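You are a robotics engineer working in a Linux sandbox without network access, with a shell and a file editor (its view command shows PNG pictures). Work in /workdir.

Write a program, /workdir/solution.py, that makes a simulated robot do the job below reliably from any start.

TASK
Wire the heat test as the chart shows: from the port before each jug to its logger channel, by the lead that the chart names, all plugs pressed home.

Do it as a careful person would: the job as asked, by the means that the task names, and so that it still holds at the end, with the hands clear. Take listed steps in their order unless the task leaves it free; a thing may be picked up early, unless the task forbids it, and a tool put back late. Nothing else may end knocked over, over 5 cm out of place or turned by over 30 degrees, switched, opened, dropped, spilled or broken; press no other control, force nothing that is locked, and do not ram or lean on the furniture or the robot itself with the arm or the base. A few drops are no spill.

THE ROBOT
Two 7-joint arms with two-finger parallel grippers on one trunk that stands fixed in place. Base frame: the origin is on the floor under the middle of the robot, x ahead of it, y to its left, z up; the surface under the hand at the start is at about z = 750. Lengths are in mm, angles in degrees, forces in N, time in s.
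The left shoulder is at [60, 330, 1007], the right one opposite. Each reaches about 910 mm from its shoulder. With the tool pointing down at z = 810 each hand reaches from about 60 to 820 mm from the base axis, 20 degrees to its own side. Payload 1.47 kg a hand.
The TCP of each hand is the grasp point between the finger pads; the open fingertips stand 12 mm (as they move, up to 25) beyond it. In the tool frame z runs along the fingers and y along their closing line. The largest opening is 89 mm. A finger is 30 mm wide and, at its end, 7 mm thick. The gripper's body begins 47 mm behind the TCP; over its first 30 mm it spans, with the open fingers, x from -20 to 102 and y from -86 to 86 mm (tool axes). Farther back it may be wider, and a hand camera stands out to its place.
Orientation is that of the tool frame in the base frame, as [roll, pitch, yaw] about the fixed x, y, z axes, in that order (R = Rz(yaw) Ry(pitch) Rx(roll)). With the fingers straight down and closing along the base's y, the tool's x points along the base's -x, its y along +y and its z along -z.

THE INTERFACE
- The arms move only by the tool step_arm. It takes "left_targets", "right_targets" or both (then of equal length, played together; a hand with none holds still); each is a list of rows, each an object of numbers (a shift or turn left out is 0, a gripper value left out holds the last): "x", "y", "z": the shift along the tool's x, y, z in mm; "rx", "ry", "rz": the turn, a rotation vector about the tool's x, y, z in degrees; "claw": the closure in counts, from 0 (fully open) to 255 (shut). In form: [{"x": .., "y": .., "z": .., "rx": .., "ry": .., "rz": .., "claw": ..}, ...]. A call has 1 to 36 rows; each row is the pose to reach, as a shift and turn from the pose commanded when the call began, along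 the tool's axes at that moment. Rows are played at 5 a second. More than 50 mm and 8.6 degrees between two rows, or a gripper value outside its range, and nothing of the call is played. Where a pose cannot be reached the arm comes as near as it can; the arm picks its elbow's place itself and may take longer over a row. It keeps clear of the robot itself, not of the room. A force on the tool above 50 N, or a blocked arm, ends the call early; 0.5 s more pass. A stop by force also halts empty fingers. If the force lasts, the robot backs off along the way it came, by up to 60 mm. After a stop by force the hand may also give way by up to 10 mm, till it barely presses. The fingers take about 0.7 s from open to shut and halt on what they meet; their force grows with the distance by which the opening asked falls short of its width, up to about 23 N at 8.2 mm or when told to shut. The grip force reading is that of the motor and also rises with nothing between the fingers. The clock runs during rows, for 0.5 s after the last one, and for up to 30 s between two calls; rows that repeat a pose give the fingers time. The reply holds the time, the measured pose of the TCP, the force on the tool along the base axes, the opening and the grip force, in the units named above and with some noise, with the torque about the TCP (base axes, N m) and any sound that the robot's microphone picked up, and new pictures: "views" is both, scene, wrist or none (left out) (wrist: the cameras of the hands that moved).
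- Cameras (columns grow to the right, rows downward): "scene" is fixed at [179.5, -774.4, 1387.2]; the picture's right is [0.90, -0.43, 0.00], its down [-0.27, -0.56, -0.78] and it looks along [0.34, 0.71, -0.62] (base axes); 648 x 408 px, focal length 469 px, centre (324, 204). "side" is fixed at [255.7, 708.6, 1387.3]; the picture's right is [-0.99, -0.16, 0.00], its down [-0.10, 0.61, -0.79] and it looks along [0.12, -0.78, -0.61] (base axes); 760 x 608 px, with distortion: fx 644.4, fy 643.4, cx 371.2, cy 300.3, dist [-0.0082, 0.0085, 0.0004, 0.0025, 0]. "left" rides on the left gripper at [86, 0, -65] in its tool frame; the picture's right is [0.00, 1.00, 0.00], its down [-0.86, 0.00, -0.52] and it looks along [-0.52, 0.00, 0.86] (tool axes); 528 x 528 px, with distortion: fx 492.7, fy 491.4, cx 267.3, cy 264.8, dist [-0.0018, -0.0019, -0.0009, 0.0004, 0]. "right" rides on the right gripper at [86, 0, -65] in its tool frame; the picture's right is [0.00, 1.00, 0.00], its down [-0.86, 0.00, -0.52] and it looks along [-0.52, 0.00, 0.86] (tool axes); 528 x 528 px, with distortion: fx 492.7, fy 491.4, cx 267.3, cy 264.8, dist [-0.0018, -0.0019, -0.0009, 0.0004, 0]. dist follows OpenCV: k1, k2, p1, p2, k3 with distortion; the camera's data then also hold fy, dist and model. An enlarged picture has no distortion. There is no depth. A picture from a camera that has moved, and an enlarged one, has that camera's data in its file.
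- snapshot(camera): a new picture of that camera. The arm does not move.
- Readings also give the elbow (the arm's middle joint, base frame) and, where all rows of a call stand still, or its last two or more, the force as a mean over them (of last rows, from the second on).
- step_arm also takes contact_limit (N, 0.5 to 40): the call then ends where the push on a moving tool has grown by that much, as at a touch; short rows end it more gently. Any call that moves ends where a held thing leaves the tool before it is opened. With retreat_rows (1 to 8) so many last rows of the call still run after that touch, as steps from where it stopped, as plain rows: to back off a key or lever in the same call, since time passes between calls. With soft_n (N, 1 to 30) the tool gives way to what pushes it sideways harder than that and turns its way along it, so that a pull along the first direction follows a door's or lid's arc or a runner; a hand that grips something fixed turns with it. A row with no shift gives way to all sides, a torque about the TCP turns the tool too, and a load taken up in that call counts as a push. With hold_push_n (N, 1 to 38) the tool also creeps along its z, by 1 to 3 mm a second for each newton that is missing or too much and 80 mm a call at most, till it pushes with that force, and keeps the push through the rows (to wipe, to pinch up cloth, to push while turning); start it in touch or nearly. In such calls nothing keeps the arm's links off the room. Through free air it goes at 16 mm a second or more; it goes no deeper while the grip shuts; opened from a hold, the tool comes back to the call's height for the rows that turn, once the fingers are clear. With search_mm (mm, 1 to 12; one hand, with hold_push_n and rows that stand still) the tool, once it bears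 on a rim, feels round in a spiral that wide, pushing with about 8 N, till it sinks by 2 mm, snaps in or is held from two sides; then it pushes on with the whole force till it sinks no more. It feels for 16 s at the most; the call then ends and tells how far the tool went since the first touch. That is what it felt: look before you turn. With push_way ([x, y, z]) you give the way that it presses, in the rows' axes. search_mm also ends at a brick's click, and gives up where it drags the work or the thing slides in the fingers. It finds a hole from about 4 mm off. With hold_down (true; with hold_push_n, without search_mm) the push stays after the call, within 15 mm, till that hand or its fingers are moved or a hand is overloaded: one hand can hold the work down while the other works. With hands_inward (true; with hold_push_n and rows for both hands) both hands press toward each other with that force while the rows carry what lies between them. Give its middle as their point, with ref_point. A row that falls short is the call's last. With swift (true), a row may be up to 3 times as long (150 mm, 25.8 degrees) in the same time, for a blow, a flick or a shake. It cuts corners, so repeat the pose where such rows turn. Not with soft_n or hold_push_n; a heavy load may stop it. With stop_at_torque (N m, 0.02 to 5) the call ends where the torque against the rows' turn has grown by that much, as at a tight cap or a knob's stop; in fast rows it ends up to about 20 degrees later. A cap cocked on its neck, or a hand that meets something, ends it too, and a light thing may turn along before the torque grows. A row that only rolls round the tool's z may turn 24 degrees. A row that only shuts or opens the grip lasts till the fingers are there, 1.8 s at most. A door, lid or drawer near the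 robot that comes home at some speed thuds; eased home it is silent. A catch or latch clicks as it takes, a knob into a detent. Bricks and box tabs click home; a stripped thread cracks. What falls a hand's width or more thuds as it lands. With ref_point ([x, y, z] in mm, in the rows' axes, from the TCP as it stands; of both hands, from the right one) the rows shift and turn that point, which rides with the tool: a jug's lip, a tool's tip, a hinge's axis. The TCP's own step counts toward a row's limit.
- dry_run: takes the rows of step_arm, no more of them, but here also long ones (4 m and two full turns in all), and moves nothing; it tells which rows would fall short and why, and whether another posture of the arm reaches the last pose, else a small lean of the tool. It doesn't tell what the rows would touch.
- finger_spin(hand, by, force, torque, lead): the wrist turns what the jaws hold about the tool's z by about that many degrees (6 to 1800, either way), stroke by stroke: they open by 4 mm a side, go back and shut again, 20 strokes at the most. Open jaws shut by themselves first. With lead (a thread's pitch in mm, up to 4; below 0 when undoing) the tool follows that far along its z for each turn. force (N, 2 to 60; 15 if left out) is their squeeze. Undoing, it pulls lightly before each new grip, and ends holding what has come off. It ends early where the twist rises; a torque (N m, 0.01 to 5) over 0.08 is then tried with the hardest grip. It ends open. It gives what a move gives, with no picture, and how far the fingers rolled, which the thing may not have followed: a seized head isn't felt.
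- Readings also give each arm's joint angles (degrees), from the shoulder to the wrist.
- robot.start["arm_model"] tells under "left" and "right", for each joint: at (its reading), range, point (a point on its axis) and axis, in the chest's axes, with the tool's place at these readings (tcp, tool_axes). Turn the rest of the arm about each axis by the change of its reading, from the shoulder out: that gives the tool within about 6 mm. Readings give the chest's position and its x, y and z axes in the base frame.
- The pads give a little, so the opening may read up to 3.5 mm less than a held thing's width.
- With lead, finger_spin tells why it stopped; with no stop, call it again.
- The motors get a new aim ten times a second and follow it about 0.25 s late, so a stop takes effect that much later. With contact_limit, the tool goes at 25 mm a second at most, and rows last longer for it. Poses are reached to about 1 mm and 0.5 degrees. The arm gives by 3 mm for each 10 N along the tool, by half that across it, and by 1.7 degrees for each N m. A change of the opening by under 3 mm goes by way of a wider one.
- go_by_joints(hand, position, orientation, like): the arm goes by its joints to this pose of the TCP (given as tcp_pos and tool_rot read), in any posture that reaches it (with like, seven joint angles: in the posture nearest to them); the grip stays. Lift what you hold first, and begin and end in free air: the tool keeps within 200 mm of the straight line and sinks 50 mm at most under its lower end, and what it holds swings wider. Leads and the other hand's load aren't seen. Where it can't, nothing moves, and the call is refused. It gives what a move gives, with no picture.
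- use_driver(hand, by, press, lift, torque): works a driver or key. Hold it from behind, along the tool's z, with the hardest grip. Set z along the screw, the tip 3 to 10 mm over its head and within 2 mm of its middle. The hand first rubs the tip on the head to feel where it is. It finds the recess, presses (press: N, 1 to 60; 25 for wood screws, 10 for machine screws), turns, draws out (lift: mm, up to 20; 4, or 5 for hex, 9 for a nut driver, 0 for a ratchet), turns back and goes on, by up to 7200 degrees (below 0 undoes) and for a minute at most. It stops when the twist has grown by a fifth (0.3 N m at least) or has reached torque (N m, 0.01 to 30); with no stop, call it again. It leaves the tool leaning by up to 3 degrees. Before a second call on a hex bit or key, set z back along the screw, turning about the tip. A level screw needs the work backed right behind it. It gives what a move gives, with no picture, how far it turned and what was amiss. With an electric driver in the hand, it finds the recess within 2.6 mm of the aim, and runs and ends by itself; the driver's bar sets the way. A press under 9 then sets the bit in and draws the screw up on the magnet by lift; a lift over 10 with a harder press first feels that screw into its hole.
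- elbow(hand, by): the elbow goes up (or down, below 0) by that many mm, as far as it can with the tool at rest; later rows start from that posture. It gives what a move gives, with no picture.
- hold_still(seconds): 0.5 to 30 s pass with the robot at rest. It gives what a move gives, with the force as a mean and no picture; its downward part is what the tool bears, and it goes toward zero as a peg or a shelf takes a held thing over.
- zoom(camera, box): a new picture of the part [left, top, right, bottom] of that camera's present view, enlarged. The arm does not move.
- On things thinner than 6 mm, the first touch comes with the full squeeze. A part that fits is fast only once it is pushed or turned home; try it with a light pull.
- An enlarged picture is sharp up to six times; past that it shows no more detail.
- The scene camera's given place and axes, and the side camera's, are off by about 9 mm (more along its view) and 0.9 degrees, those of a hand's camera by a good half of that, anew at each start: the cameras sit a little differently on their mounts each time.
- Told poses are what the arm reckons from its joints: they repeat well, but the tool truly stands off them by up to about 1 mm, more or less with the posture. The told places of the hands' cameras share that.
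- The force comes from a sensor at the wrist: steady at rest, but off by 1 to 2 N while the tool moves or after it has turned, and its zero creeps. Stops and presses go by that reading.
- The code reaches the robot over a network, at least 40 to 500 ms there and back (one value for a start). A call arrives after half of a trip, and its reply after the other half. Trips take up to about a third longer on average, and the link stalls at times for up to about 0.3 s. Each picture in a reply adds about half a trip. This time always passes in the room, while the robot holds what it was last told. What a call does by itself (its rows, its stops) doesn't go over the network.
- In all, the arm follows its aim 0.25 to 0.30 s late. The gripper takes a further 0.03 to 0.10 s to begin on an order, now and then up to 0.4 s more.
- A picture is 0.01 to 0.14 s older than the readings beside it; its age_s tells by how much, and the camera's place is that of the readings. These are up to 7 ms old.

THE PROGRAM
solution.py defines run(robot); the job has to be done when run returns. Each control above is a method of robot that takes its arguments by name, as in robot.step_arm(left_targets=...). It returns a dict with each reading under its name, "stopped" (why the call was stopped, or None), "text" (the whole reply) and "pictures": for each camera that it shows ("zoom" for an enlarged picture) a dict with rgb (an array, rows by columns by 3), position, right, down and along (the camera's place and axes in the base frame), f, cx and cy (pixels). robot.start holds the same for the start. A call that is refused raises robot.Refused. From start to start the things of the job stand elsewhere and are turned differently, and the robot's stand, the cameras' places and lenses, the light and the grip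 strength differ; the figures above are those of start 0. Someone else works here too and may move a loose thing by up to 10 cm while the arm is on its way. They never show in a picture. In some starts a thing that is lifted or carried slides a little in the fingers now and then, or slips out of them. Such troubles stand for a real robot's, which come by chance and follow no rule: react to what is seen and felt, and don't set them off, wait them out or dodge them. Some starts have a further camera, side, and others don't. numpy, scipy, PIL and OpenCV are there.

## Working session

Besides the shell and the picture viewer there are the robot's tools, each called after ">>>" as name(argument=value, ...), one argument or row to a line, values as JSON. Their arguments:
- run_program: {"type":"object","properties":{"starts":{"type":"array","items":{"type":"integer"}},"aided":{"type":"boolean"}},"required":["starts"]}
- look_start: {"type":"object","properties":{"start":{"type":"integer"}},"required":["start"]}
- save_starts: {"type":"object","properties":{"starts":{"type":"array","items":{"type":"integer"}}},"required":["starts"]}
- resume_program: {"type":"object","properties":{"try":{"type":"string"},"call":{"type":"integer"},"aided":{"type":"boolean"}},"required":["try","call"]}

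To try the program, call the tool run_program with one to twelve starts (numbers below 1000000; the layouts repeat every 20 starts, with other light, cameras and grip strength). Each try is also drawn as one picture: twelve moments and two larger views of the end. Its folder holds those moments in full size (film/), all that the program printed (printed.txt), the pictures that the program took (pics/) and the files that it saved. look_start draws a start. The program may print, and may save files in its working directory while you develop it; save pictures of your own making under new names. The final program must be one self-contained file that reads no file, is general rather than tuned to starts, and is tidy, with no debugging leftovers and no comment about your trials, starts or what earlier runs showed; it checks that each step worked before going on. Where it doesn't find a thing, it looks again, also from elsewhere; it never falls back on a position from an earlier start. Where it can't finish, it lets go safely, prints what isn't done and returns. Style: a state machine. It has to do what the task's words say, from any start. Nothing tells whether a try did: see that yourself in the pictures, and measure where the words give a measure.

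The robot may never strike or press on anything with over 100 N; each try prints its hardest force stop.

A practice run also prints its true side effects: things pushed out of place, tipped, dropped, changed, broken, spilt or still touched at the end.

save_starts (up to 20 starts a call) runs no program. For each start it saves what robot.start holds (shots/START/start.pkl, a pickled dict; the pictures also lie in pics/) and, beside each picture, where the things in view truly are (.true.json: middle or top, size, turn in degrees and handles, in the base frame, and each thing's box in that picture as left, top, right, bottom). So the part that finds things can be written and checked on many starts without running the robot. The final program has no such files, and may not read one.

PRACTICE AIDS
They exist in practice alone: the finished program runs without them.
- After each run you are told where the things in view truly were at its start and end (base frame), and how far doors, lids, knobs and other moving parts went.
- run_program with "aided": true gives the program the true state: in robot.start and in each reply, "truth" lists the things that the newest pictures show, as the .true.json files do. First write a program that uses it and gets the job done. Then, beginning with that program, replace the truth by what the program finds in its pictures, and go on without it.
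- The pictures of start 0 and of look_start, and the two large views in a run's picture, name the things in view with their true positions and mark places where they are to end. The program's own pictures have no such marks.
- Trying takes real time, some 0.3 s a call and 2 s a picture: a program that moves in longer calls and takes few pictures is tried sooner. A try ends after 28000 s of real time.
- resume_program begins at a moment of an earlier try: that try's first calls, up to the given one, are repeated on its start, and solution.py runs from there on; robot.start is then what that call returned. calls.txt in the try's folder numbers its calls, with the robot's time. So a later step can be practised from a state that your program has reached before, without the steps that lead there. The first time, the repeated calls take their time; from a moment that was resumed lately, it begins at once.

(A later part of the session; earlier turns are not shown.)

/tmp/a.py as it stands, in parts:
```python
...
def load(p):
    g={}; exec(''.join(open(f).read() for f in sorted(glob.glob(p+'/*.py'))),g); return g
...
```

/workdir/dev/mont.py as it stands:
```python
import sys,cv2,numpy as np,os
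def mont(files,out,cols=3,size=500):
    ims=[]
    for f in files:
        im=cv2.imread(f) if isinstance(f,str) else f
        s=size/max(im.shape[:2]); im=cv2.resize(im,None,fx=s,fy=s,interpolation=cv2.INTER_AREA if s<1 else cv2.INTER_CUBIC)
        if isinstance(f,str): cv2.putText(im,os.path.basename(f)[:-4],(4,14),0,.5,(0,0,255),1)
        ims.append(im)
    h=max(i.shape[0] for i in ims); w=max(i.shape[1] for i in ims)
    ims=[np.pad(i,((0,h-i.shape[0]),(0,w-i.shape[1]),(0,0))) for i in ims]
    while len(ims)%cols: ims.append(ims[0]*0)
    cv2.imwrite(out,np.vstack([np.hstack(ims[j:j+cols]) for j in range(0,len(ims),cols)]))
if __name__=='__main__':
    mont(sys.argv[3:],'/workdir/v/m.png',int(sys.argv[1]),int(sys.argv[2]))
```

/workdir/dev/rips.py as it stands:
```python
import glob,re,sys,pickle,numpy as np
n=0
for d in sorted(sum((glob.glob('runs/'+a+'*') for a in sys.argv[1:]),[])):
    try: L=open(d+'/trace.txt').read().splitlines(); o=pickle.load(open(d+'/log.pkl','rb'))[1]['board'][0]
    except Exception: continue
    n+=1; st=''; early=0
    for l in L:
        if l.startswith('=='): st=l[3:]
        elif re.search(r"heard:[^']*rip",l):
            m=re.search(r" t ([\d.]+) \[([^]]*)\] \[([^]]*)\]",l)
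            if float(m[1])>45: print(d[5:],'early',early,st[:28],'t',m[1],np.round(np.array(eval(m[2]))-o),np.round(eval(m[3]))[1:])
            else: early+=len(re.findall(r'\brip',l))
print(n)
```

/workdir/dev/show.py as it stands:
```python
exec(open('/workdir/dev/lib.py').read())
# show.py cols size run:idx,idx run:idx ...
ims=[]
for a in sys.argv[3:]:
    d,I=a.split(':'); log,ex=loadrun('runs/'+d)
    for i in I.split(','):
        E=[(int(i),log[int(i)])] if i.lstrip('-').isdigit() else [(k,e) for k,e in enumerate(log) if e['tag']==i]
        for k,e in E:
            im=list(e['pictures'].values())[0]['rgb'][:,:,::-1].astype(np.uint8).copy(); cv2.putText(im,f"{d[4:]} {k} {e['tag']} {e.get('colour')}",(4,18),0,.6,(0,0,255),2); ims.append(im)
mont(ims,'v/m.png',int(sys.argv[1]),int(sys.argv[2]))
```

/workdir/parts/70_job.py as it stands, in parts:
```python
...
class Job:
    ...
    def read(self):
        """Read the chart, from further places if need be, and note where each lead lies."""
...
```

>>> run_program(
  starts=[45,52,47,41,51,57],
  aided=true,
)

```text
start 45: the program ran to its end; ended at 701 s after 395 calls; force stops 0; side effects: none; picture: runs/026_start45/film.png
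truly, at the start (base frame, mm): yellow lead middle [322.0, 109.0, 753.0]; yellow plug middle [381.0, 387.0, 757.0], turned -11.0 degrees; yellow plug middle [259.0, -169.0, 757.0], turned 172.0 degrees; white lead middle [285.0, -11.0, 753.0]; white plug middle [271.0, 272.0, 757.0], turned 3.0 degrees; white plug middle [291.0, -293.0, 757.0], turned 175.0 degrees; orange lead middle [336.0, 7.0, 753.0]; orange plug middle [324.0, 289.0, 757.0], turned 5.0 degrees; orange plug middle [331.0, -278.0, 757.0], turned 180.0 degrees; purple lead middle [384.0, -15.0, 753.0]; purple plug middle [375.0, 270.0, 757.0], turned 2.0 degrees; purple plug middle [388.0, -300.0, 757.0], turned -179.0 degrees
truly, at the end (base frame, mm): yellow lead middle [445.0, 93.0, 836.0]; yellow plug middle [439.0, 255.0, 793.0], turned -121.0 degrees; yellow plug middle [467.0, 25.0, 809.0], turned -103.0 degrees; white lead middle [415.0, -6.0, 804.0]; white plug middle [439.0, 145.0, 793.0], turned -25.0 degrees; white plug middle [467.0, -65.0, 809.0], turned -159.0 degrees; orange lead middle [423.0, -42.0, 808.0]; orange plug middle [467.0, 55.0, 809.0], turned -21.0 degrees; orange plug middle [439.0, -185.0, 793.0], turned 148.0 degrees; purple lead middle [507.0, -149.0, 818.0]; purple plug middle [467.0, -35.0, 809.0], turned -21.0 degrees; purple plug middle [439.0, -295.0, 793.0], turned 175.0 degrees; brass guide bush middle [540.0, 660.0, 763.0], turned -90.0 degrees; grey spacer middle [520.0, 790.0, 772.0], turned -90.0 degrees; brass guide bush middle [600.0, 660.0, 763.0], turned -90.0 degrees; grey spacer middle [595.0, 790.0, 772.0], turned -90.0 degrees
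survey calibrate read choose 
purple OK; purple OK; white OK; white OK; orange OK; orange OK; yellow OK; yellow OK inspect finish | t 700.7 calls 395 pics 61 {'rip': 4, 'snap': 8} 0.3/1.11 0.2/1.11 0.6/1.04 0.0/0.96 0.2/1.19 0.8/0.96 0.3/1.18 0.3/0.98

start 52: the program ran to its end; ended at 739 s after 388 calls; force stops 0; side effects: none; picture: runs/026_start52/film.png
truly, at the start (base frame, mm): yellow lead middle [323.0, 199.0, 753.0]; yellow plug middle [314.0, 483.0, 757.0], turned -179.0 degrees; yellow plug middle [326.0, -85.0, 758.0], turned -15.0 degrees; white lead middle [332.0, 55.0, 753.0]; white plug middle [333.0, 338.0, 757.0], turned 0.0 degrees; white plug middle [325.0, -229.0, 757.0], turned 177.0 degrees; orange lead middle [405.0, 172.0, 754.0]; orange plug middle [435.0, 456.0, 757.0], turned -8.0 degrees; orange plug middle [371.0, -110.0, 757.0], turned 174.0 degrees; purple lead middle [398.0, 112.0, 753.0]; purple plug middle [378.0, 396.0, 757.0], turned 3.0 degrees; purple plug middle [418.0, -171.0, 757.0], turned -177.0 degrees
truly, at the end (base frame, mm): yellow lead middle [478.0, 205.0, 809.0]; yellow plug middle [489.0, 355.0, 793.0], turned -22.0 degrees; yellow plug middle [517.0, 125.0, 810.0], turned -175.0 degrees; white lead middle [465.0, 95.0, 804.0]; white plug middle [489.0, 245.0, 793.0], turned -22.0 degrees; white plug middle [517.0, 35.0, 809.0], turned -157.0 degrees; orange lead middle [472.0, 63.0, 806.0]; orange plug middle [517.0, 155.0, 809.0], turned -3.0 degrees; orange plug middle [489.0, -85.0, 793.0], turned 148.0 degrees; purple lead middle [559.0, -44.0, 817.0]; purple plug middle [517.0, 65.0, 809.0], turned -7.0 degrees; purple plug middle [489.0, -195.0, 793.0], turned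 162.0 degrees; brass guide bush middle [590.0, 760.0, 763.0], turned -90.0 degrees; brass guide bush middle [650.0, 760.0, 763.0], turned -90.0 degrees; grey spacer middle [570.0, 890.0, 772.0], turned -90.0 degrees
survey calibrate read choose 
purple OK; purple OK; white OK; white OK; orange OK; orange OK; yellow OK; yellow OK inspect finish | t 738.6 calls 388 pics 61 {'rip': 3, 'snap': 8} -1.1/1.11 -0.4/1.17 -0.3/0.71 -0.5/0.89 -0.1/1.21 -0.6/1.10 -0.7/1.18 0.3/1.21

start 47: the program ran to its end; ended at 766 s after 411 calls; force stops 0; side effects: none; picture: runs/026_start47/film.png
truly, at the start (base frame, mm): yellow lead middle [310.0, 211.0, 753.0]; yellow plug middle [347.0, 493.0, 757.0], turned -9.0 degrees; yellow plug middle [259.0, -70.0, 757.0], turned 172.0 degrees; white lead middle [311.0, 53.0, 754.0]; white plug middle [290.0, 333.0, 757.0], turned 15.0 degrees; white plug middle [297.0, -231.0, 757.0], turned -180.0 degrees; orange lead middle [332.0, 88.0, 753.0]; orange plug middle [302.0, 367.0, 758.0], turned -150.0 degrees; orange plug middle [332.0, -197.0, 757.0], turned 0.0 degrees; purple lead middle [378.0, 111.0, 753.0]; purple plug middle [373.0, 396.0, 757.0], turned 1.0 degrees; purple plug middle [377.0, -174.0, 757.0], turned 180.0 degrees
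truly, at the end (base frame, mm): yellow lead middle [436.0, 217.0, 819.0]; yellow plug middle [439.0, 355.0, 793.0], turned -23.0 degrees; yellow plug middle [467.0, 125.0, 809.0], turned -174.0 degrees; white lead middle [431.0, 111.0, 813.0]; white plug middle [439.0, 245.0, 793.0], turned -22.0 degrees; white plug middle [467.0, 35.0, 809.0], turned 169.0 degrees; orange lead middle [481.0, 68.0, 844.0]; orange plug middle [467.0, 155.0, 809.0], turned -4.0 degrees; orange plug middle [439.0, -85.0, 793.0], turned 168.0 degrees; purple lead middle [507.0, -53.0, 815.0]; purple plug middle [467.0, 65.0, 809.0], turned -18.0 degrees; purple plug middle [439.0, -195.0, 793.0], turned 153.0 degrees; brass guide bush middle [540.0, 760.0, 763.0], turned -90.0 degrees; brass guide bush middle [600.0, 760.0, 763.0], turned -90.0 degrees; grey spacer middle [520.0, 890.0, 772.0], turned -90.0 degrees; black thumb nut middle [660.0, 765.0, 757.0], turned -90.0 degrees
survey calibrate read choose 
purple close_in plan aim pinch lift lay_down choose 
purple OK; purple OK; white OK; white OK; orange OK; orange OK; yellow OK; yellow OK inspect finish | t 766.3 calls 411 pics 64 {'rip': 3, 'snap': 8} -0.6/1.15 -0.4/1.07 -1.0/0.73 0.2/0.97 -0.2/1.15 0.4/1.01 0.3/1.17 -0.5/1.14

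start 41: the program ran to its end; ended at 736 s after 391 calls; force stops 0; side effects: none; picture: runs/026_start41/film.png
truly, at the start (base frame, mm): yellow lead middle [405.0, 148.0, 753.0]; yellow plug middle [407.0, 432.0, 757.0], turned 178.0 degrees; yellow plug middle [416.0, -135.0, 758.0], turned -5.0 degrees; white lead middle [438.0, -5.0, 754.0]; white plug middle [515.0, 263.0, 757.0], turned 157.0 degrees; white plug middle [429.0, -286.0, 757.0], turned 1.0 degrees; orange lead middle [489.0, 116.0, 753.0]; orange plug middle [497.0, 401.0, 757.0], turned -2.0 degrees; orange plug middle [476.0, -169.0, 757.0], turned 177.0 degrees; purple lead middle [523.0, -10.0, 753.0]; purple plug middle [533.0, 274.0, 757.0], turned 177.0 degrees; purple plug middle [513.0, -295.0, 757.0], turned -2.0 degrees
truly, at the end (base frame, mm): yellow lead middle [577.0, 158.0, 810.0]; yellow plug middle [589.0, 305.0, 793.0], turned -23.0 degrees; yellow plug middle [617.0, 75.0, 809.0], turned -174.0 degrees; white lead middle [563.0, 51.0, 803.0]; white plug middle [589.0, 195.0, 793.0], turned -59.0 degrees; white plug middle [617.0, -15.0, 809.0], turned -150.0 degrees; orange lead middle [569.0, 15.0, 805.0]; orange plug middle [617.0, 105.0, 809.0], turned -23.0 degrees; orange plug middle [589.0, -135.0, 793.0], turned 151.0 degrees; purple lead middle [657.0, -100.0, 816.0]; purple plug middle [617.0, 15.0, 809.0], turned -35.0 degrees; purple plug middle [589.0, -245.0, 793.0], turned -179.0 degrees
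survey calibrate read choose 
purple OK; purple OK; white OK; white OK; orange OK; orange OK; yellow OK; yellow OK inspect finish | t 736.1 calls 391 pics 61 {'rip': 3, 'snap': 8} 0.1/1.07 0.2/1.12 0.3/0.87 -0.5/0.90 -0.3/1.14 0.5/0.83 0.7/1.18 0.3/1.13

start 51: the program ran to its end; ended at 833 s after 503 calls; force stops 0; side effects: none; picture: runs/026_start51/film.png
truly, at the start (base frame, mm): yellow lead middle [430.0, 53.0, 753.0]; yellow plug middle [440.0, 337.0, 757.0], turned 179.0 degrees; yellow plug middle [427.0, -232.0, 757.0], turned 7.0 degrees; white lead middle [413.0, -54.0, 753.0]; white plug middle [427.0, 228.0, 757.0], turned 0.0 degrees; white plug middle [387.0, -336.0, 757.0], turned 175.0 degrees; orange lead middle [468.0, -37.0, 753.0]; orange plug middle [470.0, 248.0, 757.0], turned 0.0 degrees; orange plug middle [461.0, -322.0, 757.0], turned 179.0 degrees; purple lead middle [524.0, -9.0, 753.0]; purple plug middle [527.0, 276.0, 757.0], turned -1.0 degrees; purple plug middle [516.0, -294.0, 757.0], turned 178.0 degrees
truly, at the end (base frame, mm): yellow lead middle [606.0, 85.0, 837.0]; yellow plug middle [589.0, 255.0, 793.0], turned 66.0 degrees; yellow plug middle [617.0, 25.0, 809.0], turned 112.0 degrees; white lead middle [573.0, 0.0, 811.0]; white plug middle [589.0, 145.0, 793.0], turned -22.0 degrees; white plug middle [617.0, -65.0, 809.0], turned -175.0 degrees; orange lead middle [564.0, -51.0, 804.0]; orange plug middle [617.0, 55.0, 809.0], turned -12.0 degrees; orange plug middle [589.0, -185.0, 793.0], turned 152.0 degrees; purple lead middle [657.0, -153.0, 816.0]; purple plug middle [617.0, -35.0, 809.0], turned -17.0 degrees; purple plug middle [589.0, -295.0, 793.0], turned 151.0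 degrees; brass guide bush middle [690.0, 660.0, 763.0], turned -90.0 degrees; grey spacer middle [670.0, 790.0, 772.0], turned -90.0 degrees
survey calibrate read choose 
purple OK; purple OK; white OK; white OK; orange OK; orange close_in plan aim pinch back_off choose 
orange close_in plan aim pinch lift carry align enter align enter press release verify regrip press release verify regrip press release verify regrip press release verify withdraw choose 
yellow OK; yellow OK inspect finish | t 832.9 calls 503 pics 68 {'rip': 3, 'snap': 8} 0.4/1.06 0.1/1.14 -0.7/0.94 0.4/1.04 0.3/1.19 2.3/0.90 3.0/1.13 2.3/1.11 -1.1/0.96 -0.0/1.07 0.2/0.92

start 57: the program ran to its end; ended at 823 s after 464 calls; force stops 0; side effects: none; picture: runs/026_start57/film.png
truly, at the start (base frame, mm): yellow lead middle [254.0, -48.0, 753.0]; yellow plug middle [241.0, 237.0, 757.0], turned 3.0 degrees; yellow plug middle [262.0, -332.0, 757.0], turned -178.0 degrees; white lead middle [288.0, -165.0, 753.0]; white plug middle [289.0, 120.0, 757.0], turned 0.0 degrees; white plug middle [283.0, -450.0, 757.0], turned 179.0 degrees; orange lead middle [339.0, -1.0, 753.0]; orange plug middle [344.0, 284.0, 757.0], turned -1.0 degrees; orange plug middle [329.0, -286.0, 757.0], turned 178.0 degrees; purple lead middle [353.0, -162.0, 753.0]; purple plug middle [372.0, 122.0, 757.0], turned -4.0 degrees; purple plug middle [329.0, -446.0, 757.0], turned 175.0 degrees; wiring chart middle [781.0, -130.0, 926.0], turned -92.0 degrees
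truly, at the end (base frame, mm): yellow lead middle [436.0, 16.0, 820.0]; yellow plug middle [439.0, 155.0, 793.0], turned -23.0 degrees; yellow plug middle [467.0, -75.0, 809.0], turned -173.0 degrees; white lead middle [431.0, -89.0, 813.0]; white plug middle [439.0, 45.0, 793.0], turned -22.0 degrees; white plug middle [467.0, -165.0, 809.0], turned 169.0 degrees; orange lead middle [486.0, -137.0, 854.0]; orange plug middle [467.0, -45.0, 809.0], turned -5.0 degrees; orange plug middle [439.0, -285.0, 793.0], turned 180.0 degrees; purple lead middle [507.0, -254.0, 813.0]; purple plug middle [467.0, -135.0, 809.0], turned -40.0 degrees; purple plug middle [439.0, -395.0, 793.0], turned 152.0 degrees; grey spacer middle [520.0, 690.0, 772.0], turned -90.0 degrees; brass guide bush middle [540.0, 560.0, 763.0], turned -90.0 degrees; grey spacer middle [595.0, 690.0, 772.0], turned -90.0 degrees; brass guide bush middle [600.0, 560.0, 763.0], turned -90.0 degrees
survey survey calibrate read choose 
purple OK; purple close_in plan aim pinch lift lay_down choose 
purple OK; white OK; white close_in plan aim pinch lift carry align enter align enter press release verify withdraw choose 
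orange OK; orange OK; yellow OK; yellow OK inspect finish | t 822.5 calls 464 pics 76 {'rip': 3, 'snap': 8} -0.2/1.10 -0.6/1.20 -0.5/0.92 -0.1/0.97 0.1/1.16 0.5/1.08 0.2/1.22 0.1/1.12
```

```bash
cd /workdir; python3 - <<'E'
exec(open('/workdir/dev/lib.py').read())
for r in ('026_start51','026_start57'):
    log,ex=pickle.load(open('runs/'+r+'/log.pkl','rb'))
    print(' '.join('%d:%s%s'%(i,e['tag'][:2],e['socket']) for i,e in enumerate(log) if 38<i<56))
E
python3 dev/rips.py 026; python3 dev/show.py 6 320 026_start51:40,42,43,45,46,47,48,49,50,51,52,53 026_start57:45,46,47,48,49,50
```

```text
39:ve8 40:fiNone 41:cl0 42:ai0 43:fiNone 44:cl0 45:ai0 46:al0 47:al0 48:al0 49:al0 50:ve0 51:ve0 52:ve0 53:ve0 54:fiNone 55:cl6
39:al7 40:ve7 41:fiNone 42:cl4 43:ai4 44:al4 45:al4 46:al4 47:al4 48:ve4 49:fiNone 50:cl8 51:ai8 52:al8 53:al8 54:al8 55:ve8
026_start45 early 3 carry purple right 9  t 105.6 [ -51. -278.  125.] [  45. -175.]
6
```

View /workdir/v/m.png

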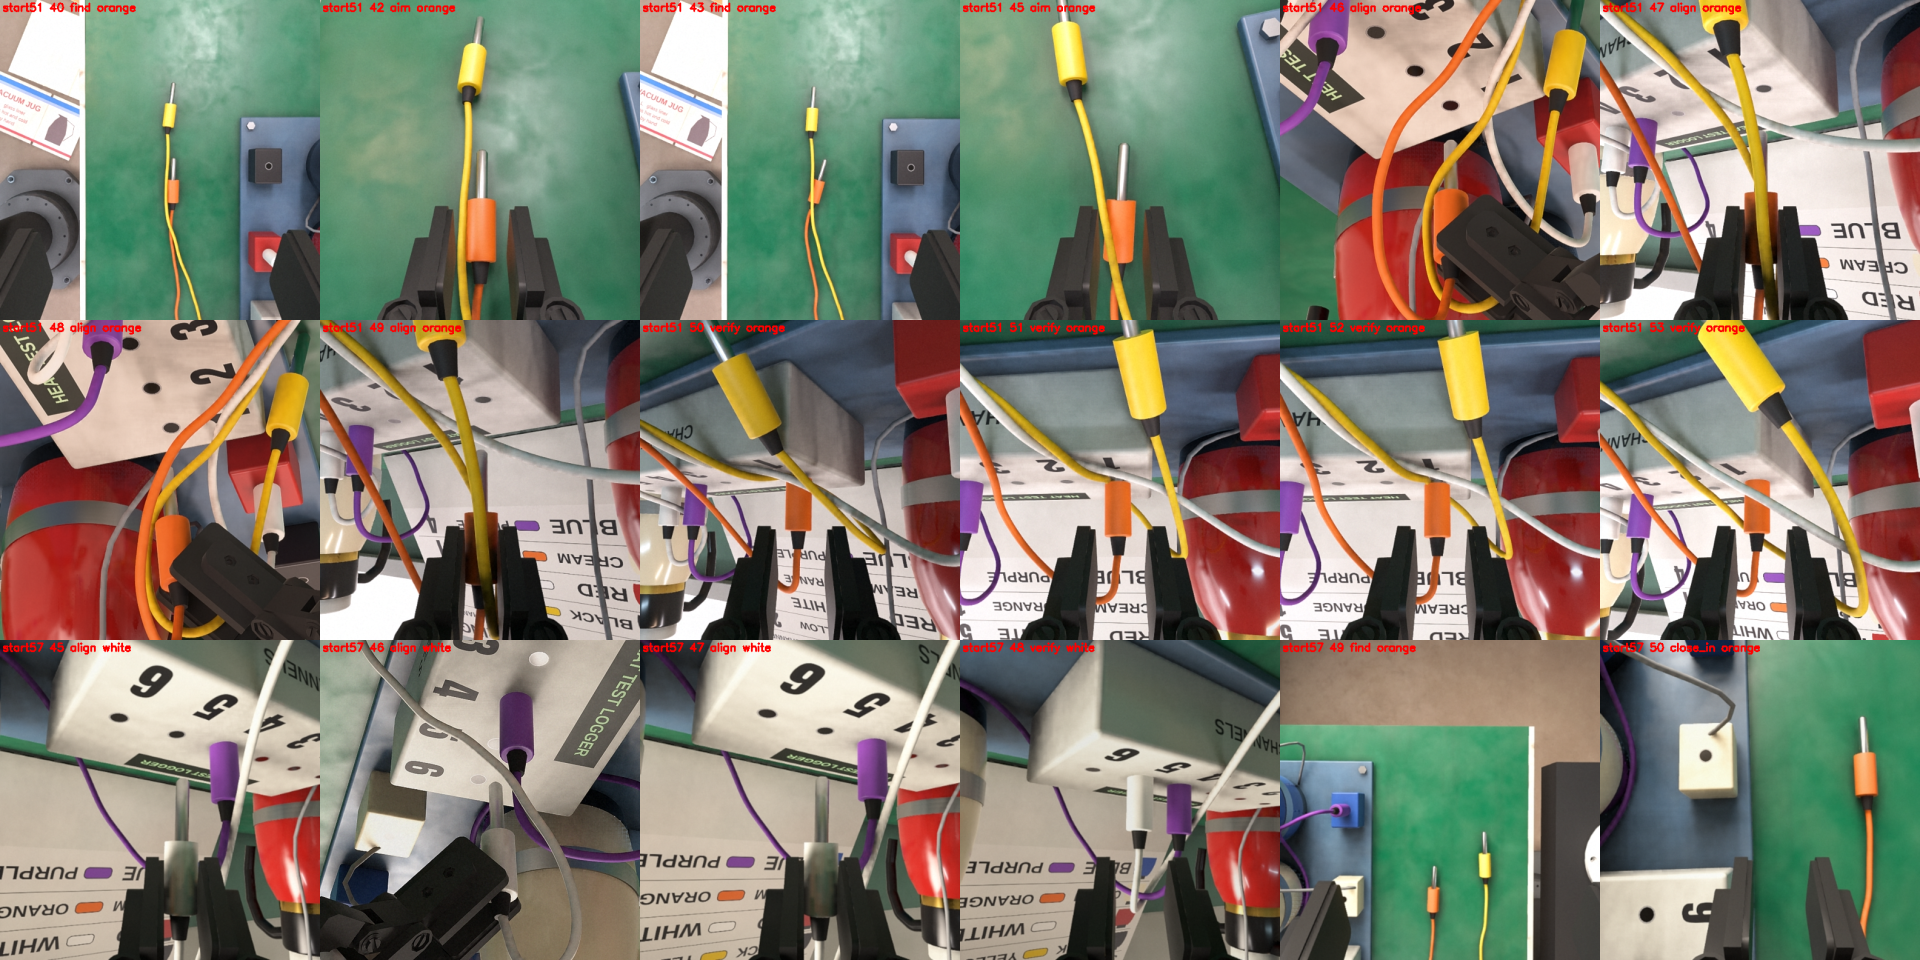

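>>> run_program(
  starts=[100,102,103,104,106,109,110,111,113,114],
)

```text
start 100: the program ran to its end; ended at 783 s after 387 calls; force stops 0; side effects: none; picture: runs/027_start100/film.png
truly, at the start (base frame, mm): yellow lead middle [246.0, -57.0, 753.0]; yellow plug middle [233.0, 228.0, 757.0], turned 3.0 degrees; yellow plug middle [254.0, -342.0, 757.0], turned -178.0 degrees; white lead middle [291.0, -81.0, 753.0]; white plug middle [286.0, 204.0, 757.0], turned 1.0 degrees; white plug middle [292.0, -366.0, 757.0], turned -180.0 degrees; orange lead middle [332.0, -62.0, 753.0]; orange plug middle [330.0, 223.0, 757.0], turned 1.0 degrees; orange plug middle [330.0, -347.0, 757.0], turned 179.0 degrees; purple lead middle [375.0, 1.0, 753.0]; purple plug middle [371.0, 286.0, 757.0], turned 1.0 degrees; purple plug middle [374.0, -284.0, 757.0], turned 180.0 degrees; wiring chart middle [841.0, -95.0, 926.0], turned -89.0 degrees
truly, at the end (base frame, mm): yellow lead middle [447.0, 55.0, 825.0]; yellow plug middle [439.0, 205.0, 793.0], turned -22.0 degrees; yellow plug middle [467.0, -25.0, 809.0], turned -175.0 degrees; white lead middle [440.0, -48.0, 820.0]; white plug middle [439.0, 95.0, 794.0], turned -23.0 degrees; white plug middle [467.0, -115.0, 809.0], turned 168.0 degrees; orange lead middle [483.0, -87.0, 858.0]; orange plug middle [467.0, 5.0, 809.0], turned -4.0 degrees; orange plug middle [439.0, -235.0, 793.0], turned 165.0 degrees; purple lead middle [508.0, -197.0, 816.0]; purple plug middle [467.0, -85.0, 809.0], turned -20.0 degrees; purple plug middle [439.0, -345.0, 793.0], turned 163.0 degrees; grey spacer middle [520.0, 740.0, 772.0], turned -90.0 degrees; brass guide bush middle [540.0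, 610.0, 763.0], turned -90.0 degrees; brass guide bush middle [600.0, 610.0, 763.0], turned -90.0 degrees; grey spacer middle [595.0, 740.0, 772.0], turned -90.0 degrees
survey calibrate read choose 
purple OK; purple OK; white OK; white OK; orange OK; orange OK; yellow OK; yellow OK inspect finish | t 782.5 calls 387 pics 61 {'rip': 4, 'snap': 8} -0.8/1.07 0.4/1.19 0.8/1.02 0.1/0.94 -0.5/1.12 -0.8/1.10 0.7/1.27 0.4/1.15

start 102: the program ran to its end; ended at 878 s after 445 calls; force stops 0; side effects: none; picture: runs/027_start102/film.png
truly, at the start (base frame, mm): yellow lead middle [295.0, -57.0, 753.0]; yellow plug middle [298.0, 228.0, 757.0], turned -1.0 degrees; yellow plug middle [287.0, -342.0, 757.0], turned 178.0 degrees; white lead middle [340.0, -34.0, 753.0]; white plug middle [338.0, 251.0, 757.0], turned 1.0 degrees; white plug middle [338.0, -319.0, 757.0], turned 180.0 degrees; orange lead middle [374.0, 84.0, 753.0]; orange plug middle [361.0, 368.0, 757.0], turned 3.0 degrees; orange plug middle [383.0, -201.0, 757.0], turned -178.0 degrees; purple lead middle [437.0, -72.0, 753.0]; purple plug middle [438.0, 213.0, 757.0], turned 0.0 degrees; purple plug middle [431.0, -357.0, 757.0], turned 179.0 degrees
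truly, at the end (base frame, mm): yellow lead middle [487.0, 116.0, 822.0]; yellow plug middle [489.0, 255.0, 793.0], turned -23.0 degrees; yellow plug middle [517.0, 25.0, 809.0], turned -175.0 degrees; white lead middle [493.0, 2.0, 821.0]; white plug middle [489.0, 145.0, 793.0], turned -24.0 degrees; white plug middle [517.0, -65.0, 809.0], turned 166.0 degrees; orange lead middle [537.0, -48.0, 849.0]; orange plug middle [517.0, 55.0, 809.0], turned -3.0 degrees; orange plug middle [489.0, -185.0, 793.0], turned 149.0 degrees; purple lead middle [555.0, -155.0, 819.0]; purple plug middle [517.0, -35.0, 809.0], turned -43.0 degrees; purple plug middle [489.0, -295.0, 793.0], turned 132.0 degrees
survey calibrate read choose 
purple close_in plan aim pinch lift lay_down choose 
purple OK; purple close_in plan aim pinch lift lay_down choose 
purple OK; white OK; white OK; orange OK; orange OK; yellow OK; yellow OK inspect finish | t 877.4 calls 445 pics 70 {'rip': 3, 'snap': 8} -0.4/1.11 -0.7/1.12 -0.4/0.72 0.3/0.93 -0.3/1.16 -0.8/1.10 0.8/1.16 0.4/1.10

start 103: the program ran to its end; ended at 661 s after 394 calls; force stops 0; side effects: none; picture: runs/027_start103/film.png
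truly, at the start (base frame, mm): yellow lead middle [348.0, -87.0, 753.0]; yellow plug middle [352.0, 197.0, 757.0], turned -1.0 degrees; yellow plug middle [338.0, -372.0, 757.0], turned 178.0 degrees; white lead middle [389.0, -149.0, 753.0]; white plug middle [391.0, 136.0, 757.0], turned 0.0 degrees; white plug middle [383.0, -434.0, 757.0], turned 179.0 degrees; orange lead middle [434.0, -103.0, 753.0]; orange plug middle [438.0, 182.0, 757.0], turned -1.0 degrees; orange plug middle [425.0, -388.0, 757.0], turned 178.0 degrees; purple lead middle [470.0, -174.0, 753.0]; purple plug middle [472.0, 111.0, 757.0], turned 0.0 degrees; purple plug middle [463.0, -458.0, 757.0], turned 179.0 degrees
truly, at the end (base frame, mm): yellow lead middle [537.0, 15.0, 822.0]; yellow plug middle [539.0, 155.0, 793.0], turned -23.0 degrees; yellow plug middle [567.0, -75.0, 809.0], turned -176.0 degrees; white lead middle [545.0, -98.0, 822.0]; white plug middle [539.0, 45.0, 793.0], turned -26.0 degrees; white plug middle [567.0, -165.0, 809.0], turned 167.0 degrees; orange lead middle [586.0, -145.0, 851.0]; orange plug middle [567.0, -45.0, 809.0], turned 0.0 degrees; orange plug middle [539.0, -285.0, 793.0], turned 148.0 degrees; purple lead middle [607.0, -250.0, 816.0]; purple plug middle [567.0, -135.0, 809.0], turned -19.0 degrees; purple plug middle [539.0, -395.0, 793.0], turned 161.0 degrees
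survey calibrate read choose 
purple OK; purple OK; white OK; white OK; orange OK; orange OK; yellow OK; yellow OK inspect finish | t 661.4 calls 394 pics 62 {'rip': 2, 'snap': 8} -0.6/1.12 0.1/1.14 -0.6/0.88 0.4/0.95 -0.8/1.19 -0.7/1.09 0.2/1.22 0.3/1.11

start 104: the program ran to its end; ended at 709 s after 397 calls; force stops 0; side effects: none; picture: runs/027_start104/film.png
truly, at the start (base frame, mm): yellow lead middle [354.0, 74.0, 753.0]; yellow plug middle [339.0, 358.0, 757.0], turned 3.0 degrees; yellow plug middle [366.0, -211.0, 757.0], turned -178.0 degrees; white lead middle [384.0, -13.0, 753.0]; white plug middle [383.0, 272.0, 757.0], turned 0.0 degrees; white plug middle [381.0, -298.0, 757.0], turned 179.0 degrees; orange lead middle [434.0, -50.0, 753.0]; orange plug middle [435.0, 235.0, 757.0], turned 0.0 degrees; orange plug middle [428.0, -335.0, 757.0], turned 179.0 degrees; purple lead middle [462.0, 75.0, 753.0]; purple plug middle [436.0, 359.0, 757.0], turned 5.0 degrees; purple plug middle [482.0, -209.0, 757.0], turned -176.0 degrees
truly, at the end (base frame, mm): yellow lead middle [536.0, 116.0, 821.0]; yellow plug middle [539.0, 255.0, 793.0], turned -23.0 degrees; yellow plug middle [567.0, 25.0, 809.0], turned -175.0 degrees; white lead middle [532.0, 3.0, 814.0]; white plug middle [539.0, 145.0, 793.0], turned -23.0 degrees; white plug middle [567.0, -65.0, 809.0], turned 167.0 degrees; orange lead middle [587.0, -53.0, 851.0]; orange plug middle [567.0, 55.0, 809.0], turned -5.0 degrees; orange plug middle [539.0, -185.0, 793.0], turned 151.0 degrees; purple lead middle [607.0, -153.0, 815.0]; purple plug middle [567.0, -35.0, 809.0], turned -18.0 degrees; purple plug middle [539.0, -295.0, 793.0], turned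 150.0 degrees; brass guide bush middle [640.0, 660.0, 763.0], turned -90.0 degrees; grey spacer middle [620.0, 790.0, 772.0], turned -90.0 degrees; brass guide bush middle [700.0, 660.0, 763.0], turned -90.0 degrees
survey calibrate read choose 
purple OK; purple OK; white OK; white OK; orange OK; orange OK; yellow OK; yellow OK inspect finish | t 708.9 calls 397 pics 63 {'rip': 3, 'snap': 8} -1.2/1.09 -0.4/1.14 -0.1/0.67 0.0/0.95 -0.2/1.19 -0.1/1.07 -0.2/1.19 0.1/1.13

start 106: the program ran to its end; ended at 684 s after 388 calls; force stops 0; side effects: none; picture: runs/027_start106/film.png
truly, at the start (base frame, mm): yellow lead middle [280.0, -89.0, 753.0]; yellow plug middle [285.0, 196.0, 757.0], turned -1.0 degrees; yellow plug middle [270.0, -374.0, 757.0], turned 178.0 degrees; white lead middle [333.0, -92.0, 753.0]; white plug middle [321.0, 193.0, 757.0], turned 2.0 degrees; white plug middle [340.0, -377.0, 757.0], turned -179.0 degrees; orange lead middle [371.0, -6.0, 753.0]; orange plug middle [359.0, 279.0, 757.0], turned 2.0 degrees; orange plug middle [378.0, -290.0, 757.0], turned -179.0 degrees; purple lead middle [423.0, -109.0, 753.0]; purple plug middle [422.0, 176.0, 757.0], turned 0.0 degrees; purple plug middle [419.0, -394.0, 757.0], turned 179.0 degrees
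truly, at the end (base frame, mm): yellow lead middle [487.0, 65.0, 822.0]; yellow plug middle [489.0, 205.0, 793.0], turned -23.0 degrees; yellow plug middle [517.0, -25.0, 809.0], turned -177.0 degrees; white lead middle [495.0, -49.0, 822.0]; white plug middle [489.0, 95.0, 793.0], turned -24.0 degrees; white plug middle [517.0, -115.0, 809.0], turned 165.0 degrees; orange lead middle [535.0, -95.0, 854.0]; orange plug middle [517.0, 5.0, 809.0], turned -3.0 degrees; orange plug middle [489.0, -235.0, 793.0], turned 148.0 degrees; purple lead middle [557.0, -202.0, 816.0]; purple plug middle [517.0, -85.0, 809.0], turned -21.0 degrees; purple plug middle [489.0, -345.0, 793.0], turned 161.0 degrees
survey calibrate read choose 
purple OK; purple OK; white OK; white OK; orange OK; orange OK; yellow OK; yellow OK inspect finish | t 684.2 calls 388 pics 60 {'rip': 3, 'snap': 8} -0.8/1.07 0.5/1.18 -0.2/1.04 0.8/0.83 0.5/1.10 0.3/1.10 0.7/1.27 0.3/1.11

start 109: the program ran to its end; ended at 732 s after 413 calls; force stops 0; side effects: none; picture: runs/027_start109/film.png
truly, at the start (base frame, mm): yellow lead middle [242.0, 76.0, 753.0]; yellow plug middle [240.0, 361.0, 757.0], turned 0.0 degrees; yellow plug middle [239.0, -209.0, 757.0], turned 179.0 degrees; white lead middle [272.0, -23.0, 753.0]; white plug middle [276.0, 262.0, 757.0], turned -1.0 degrees; white plug middle [263.0, -308.0, 757.0], turned 178.0 degrees; orange lead middle [316.0, 43.0, 753.0]; orange plug middle [311.0, 328.0, 757.0], turned 1.0 degrees; orange plug middle [316.0, -242.0, 757.0], turned 180.0 degrees; purple lead middle [381.0, 85.0, 753.0]; purple plug middle [380.0, 370.0, 757.0], turned 0.0 degrees; purple plug middle [378.0, -200.0, 757.0], turned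 179.0 degrees
truly, at the end (base frame, mm): yellow lead middle [436.0, 166.0, 821.0]; yellow plug middle [439.0, 305.0, 793.0], turned -23.0 degrees; yellow plug middle [467.0, 75.0, 809.0], turned -175.0 degrees; white lead middle [432.0, 61.0, 814.0]; white plug middle [439.0, 195.0, 793.0], turned -22.0 degrees; white plug middle [467.0, -15.0, 809.0], turned 167.0 degrees; orange lead middle [493.0, 23.0, 863.0]; orange plug middle [467.0, 105.0, 809.0], turned 13.0 degrees; orange plug middle [439.0, -135.0, 793.0], turned 151.0 degrees; purple lead middle [508.0, -96.0, 817.0]; purple plug middle [467.0, 15.0, 809.0], turned -17.0 degrees; purple plug middle [439.0, -245.0, 793.0], turned 178.0 degrees; brass guide bush middle [540.0, 710.0, 763.0], turned -90.0 degrees; grey spacer middle [520.0, 840.0, 772.0], turned -90.0 degrees; brass guide bush middle [600.0, 710.0, 763.0], turned -90.0 degrees; grey spacer middle [595.0, 840.0, 772.0], turned -90.0 degrees
survey calibrate read choose 
purple close_in plan aim pinch lift lay_down choose 
purple OK; purple OK; white OK; white OK; orange OK; orange OK; yellow OK; yellow OK inspect finish | t 731.5 calls 413 pics 64 {'rip': 3, 'snap': 8} -0.0/1.13 -0.2/1.16 -0.5/0.80 0.2/0.97 -0.1/1.16 -0.4/1.03 -0.2/1.19 0.1/1.14

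start 110: the program ran to its end; ended at 933 s after 426 calls; force stops 0; side effects: none; picture: runs/027_start110/film.png
truly, at the start (base frame, mm): yellow lead middle [388.0, -65.0, 753.0]; yellow plug middle [381.0, 220.0, 757.0], turned 1.0 degrees; yellow plug middle [391.0, -350.0, 757.0], turned -180.0 degrees; white lead middle [445.0, -47.0, 753.0]; white plug middle [438.0, 237.0, 757.0], turned 1.0 degrees; white plug middle [447.0, -332.0, 757.0], turned -180.0 degrees; orange lead middle [482.0, -62.0, 753.0]; orange plug middle [480.0, 223.0, 757.0], turned 1.0 degrees; orange plug middle [480.0, -347.0, 757.0], turned 179.0 degrees; purple lead middle [516.0, -70.0, 753.0]; purple plug middle [513.0, 215.0, 757.0], turned 1.0 degrees; purple plug middle [514.0, -355.0, 757.0], turned 180.0 degrees
truly, at the end (base frame, mm): yellow lead middle [586.0, 65.0, 821.0]; yellow plug middle [589.0, 205.0, 793.0], turned -24.0 degrees; yellow plug middle [617.0, -25.0, 809.0], turned -175.0 degrees; white lead middle [582.0, -39.0, 814.0]; white plug middle [589.0, 95.0, 793.0], turned -24.0 degrees; white plug middle [617.0, -115.0, 809.0], turned 168.0 degrees; orange lead middle [633.0, -87.0, 857.0]; orange plug middle [617.0, 5.0, 809.0], turned -7.0 degrees; orange plug middle [589.0, -235.0, 793.0], turned 164.0 degrees; purple lead middle [657.0, -204.0, 813.0]; purple plug middle [617.0, -85.0, 810.0], turned -41.0 degrees; purple plug middle [589.0, -345.0, 793.0], turned 151.0 degrees; grey spacer middle [670.0, 740.0, 772.0], turned -90.0 degrees; brass guide bush middle [690.0, 610.0, 763.0], turned -90.0 degrees
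survey calibrate read choose 
purple OK; purple close_in plan aim pinch lift lay_down choose 
purple OK; white OK; white OK; orange OK; orange OK; yellow OK; yellow OK inspect finish | t 932.3 calls 426 pics 67 {'rip': 3, 'snap': 8} -1.0/1.05 0.2/1.15 -0.5/0.76 0.4/0.96 -0.8/1.15 -0.1/1.06 -0.2/1.20 0.7/1.11

start 111: the program ran to its end; ended at 772 s after 428 calls; force stops 0; side effects: none; picture: runs/027_start111/film.png
truly, at the start (base frame, mm): yellow lead middle [430.0, 53.0, 753.0]; yellow plug middle [440.0, 337.0, 757.0], turned 179.0 degrees; yellow plug middle [427.0, -232.0, 757.0], turned 7.0 degrees; white lead middle [413.0, -54.0, 753.0]; white plug middle [427.0, 228.0, 757.0], turned 0.0 degrees; white plug middle [387.0, -336.0, 757.0], turned 175.0 degrees; orange lead middle [468.0, -37.0, 753.0]; orange plug middle [470.0, 248.0, 757.0], turned 0.0 degrees; orange plug middle [461.0, -322.0, 757.0], turned 179.0 degrees; purple lead middle [524.0, -9.0, 753.0]; purple plug middle [527.0, 276.0, 757.0], turned -1.0 degrees; purple plug middle [516.0, -294.0, 757.0], turned 178.0 degrees
truly, at the end (base frame, mm): yellow lead middle [571.0, 106.0, 807.0]; yellow plug middle [589.0, 255.0, 793.0], turned 137.0 degrees; yellow plug middle [617.0, 25.0, 812.0], turned 59.0 degrees; white lead middle [572.0, 7.0, 812.0]; white plug middle [589.0, 145.0, 793.0], turned -25.0 degrees; white plug middle [617.0, -65.0, 809.0], turned -176.0 degrees; orange lead middle [582.0, -36.0, 808.0]; orange plug middle [617.0, 55.0, 809.0], turned -77.0 degrees; orange plug middle [589.0, -185.0, 793.0], turned 150.0 degrees; purple lead middle [657.0, -153.0, 816.0]; purple plug middle [617.0, -35.0, 809.0], turned -20.0 degrees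; purple plug middle [589.0, -295.0, 793.0], turned 149.0 degrees; brass guide bush middle [690.0, 660.0, 763.0], turned -90.0 degrees; grey spacer middle [670.0, 790.0, 772.0], turned -90.0 degrees
survey calibrate read choose 
purple OK; purple OK; white OK; white OK; orange OK; orange OK; yellow OK; yellow close_in plan aim pinch lift carry align enter press release verify regrip release verify regrip press release verify withdraw choose inspect finish | t 771.9 calls 428 pics 63 {'rip': 3, 'snap': 8} -0.4/1.04 -0.0/1.12 -0.2/0.93 -0.1/0.90 -0.3/1.15 -0.2/0.99 -0.1/1.12 3.1/1.13 2.4/1.06 1.8/1.05

start 113: the program ran to its end; ended at 1165 s after 613 calls; force stops 0; side effects: none; picture: runs/027_start113/film.png
truly, at the start (base frame, mm): yellow lead middle [346.0, 74.0, 753.0]; yellow plug middle [346.0, 359.0, 757.0], turned 0.0 degrees; yellow plug middle [342.0, -211.0, 757.0], turned 179.0 degrees; white lead middle [387.0, 11.0, 753.0]; white plug middle [381.0, 296.0, 757.0], turned 1.0 degrees; white plug middle [388.0, -274.0, 757.0], turned -180.0 degrees; orange lead middle [422.0, 73.0, 753.0]; orange plug middle [416.0, 358.0, 757.0], turned 1.0 degrees; orange plug middle [424.0, -212.0, 757.0], turned -180.0 degrees; purple lead middle [475.0, 48.0, 753.0]; purple plug middle [481.0, 333.0, 757.0], turned -1.0 degrees; purple plug middle [465.0, -237.0, 757.0], turned 178.0 degrees
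truly, at the end (base frame, mm): yellow lead middle [536.0, 166.0, 822.0]; yellow plug middle [539.0, 305.0, 793.0], turned -23.0 degrees; yellow plug middle [567.0, 75.0, 809.0], turned -175.0 degrees; white lead middle [547.0, 50.0, 823.0]; white plug middle [539.0, 195.0, 793.0], turned -23.0 degrees; white plug middle [567.0, -15.0, 813.0], turned 176.0 degrees; orange lead middle [588.0, 8.0, 846.0]; orange plug middle [567.0, 105.0, 809.0], turned 11.0 degrees; orange plug middle [539.0, -135.0, 793.0], turned 150.0 degrees; purple lead middle [607.0, -103.0, 814.0]; purple plug middle [567.0, 15.0, 809.0], turned -35.0 degrees; purple plug middle [539.0, -245.0, 793.0], turned 150.0 degrees; brass guide bush middle [640.0, 710.0, 763.0], turned -90.0 degrees; grey spacer middle [620.0, 840.0, 772.0], turned -90.0 degrees; brass guide bush middle [700.0, 710.0, 763.0], turned -90.0 degrees
Not done: the white lead is not home in channel 5.
survey calibrate read choose 
purple OK; purple close_in plan aim pinch lift lay_down choose 
purple OK; white OK; white close_in plan aim pinch lift carry align enter press release verify regrip press release verify regrip press release verify regrip press release verify regrip press release verify regrip press release verify regrip press release verify regrip press release verify regrip press release verify withdraw choose 
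orange OK; orange OK; yellow OK; yellow OK inspect finish | t 1165.2 calls 613 pics 71 {'rip': 4, 'snap': 8} -0.2/1.08 0.1/1.20 0.5/1.04 2.6/0.96 2.8/0.88 2.8/0.89 2.8/0.87 2.4/0.89 2.7/0.85 2.6/0.88 2.7/0.81 2.9/0.84 -0.1/1.18 -0.5/1.05 0.5/1.26 -0.2/1.13

start 114: the program ran to its end; ended at 724 s after 440 calls; force stops 0; side effects: none; picture: runs/027_start114/film.png
truly, at the start (base frame, mm): yellow lead middle [392.0, 64.0, 753.0]; yellow plug middle [389.0, 348.0, 757.0], turned 1.0 degrees; yellow plug middle [391.0, -221.0, 757.0], turned 180.0 degrees; white lead middle [436.0, -59.0, 753.0]; white plug middle [429.0, 226.0, 757.0], turned 2.0 degrees; white plug middle [439.0, -344.0, 757.0], turned -180.0 degrees; orange lead middle [474.0, 40.0, 753.0]; orange plug middle [477.0, 325.0, 757.0], turned 0.0 degrees; orange plug middle [467.0, -245.0, 757.0], turned 178.0 degrees; purple lead middle [537.0, -70.0, 753.0]; purple plug middle [536.0, 215.0, 757.0], turned 0.0 degrees; purple plug middle [533.0, -355.0, 757.0], turned 179.0 degrees
truly, at the end (base frame, mm): yellow lead middle [585.0, 115.0, 822.0]; yellow plug middle [589.0, 255.0, 793.0], turned -24.0 degrees; yellow plug middle [617.0, 25.0, 809.0], turned -174.0 degrees; white lead middle [581.0, 11.0, 813.0]; white plug middle [589.0, 145.0, 793.0], turned -22.0 degrees; white plug middle [617.0, -65.0, 809.0], turned 168.0 degrees; orange lead middle [635.0, -39.0, 855.0]; orange plug middle [617.0, 55.0, 809.0], turned 13.0 degrees; orange plug middle [589.0, -185.0, 793.0], turned 151.0 degrees; purple lead middle [657.0, -152.0, 814.0]; purple plug middle [617.0, -35.0, 809.0], turned -40.0 degrees; purple plug middle [589.0, -295.0, 793.0], turned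 165.0 degrees; brass guide bush middle [690.0, 660.0, 763.0], turned -90.0 degrees; grey spacer middle [670.0, 790.0, 772.0], turned -90.0 degrees
survey calibrate read choose 
purple close_in plan aim pinch lift lay_down choose 
purple OK; purple close_in plan aim pinch lift lay_down choose 
purple OK; white OK; white OK; orange OK; orange OK; yellow OK; yellow OK inspect finish | t 724.0 calls 440 pics 69 {'rip': 3, 'snap': 8} -0.7/1.11 -0.2/1.15 -0.4/0.68 -0.5/1.03 -0.6/1.25 1.1/1.00 -0.4/1.13 0.2/1.14
```

```bash
cd /workdir; python3 dev/rips.py 027; python3 dev/show.py 4 480 027_start113:34,35,36,37,44,69 027_start111:55,56,57,58,59,60
```

```text
027_start100 early 3 carry orange left 0  t 556.8 [-17.  86. 141.] [ 45. 148.]
027_start113 early 3 pinch purple right 9  t 95.0 [ -98. -239.   28.] [-45. -92.]
10
```

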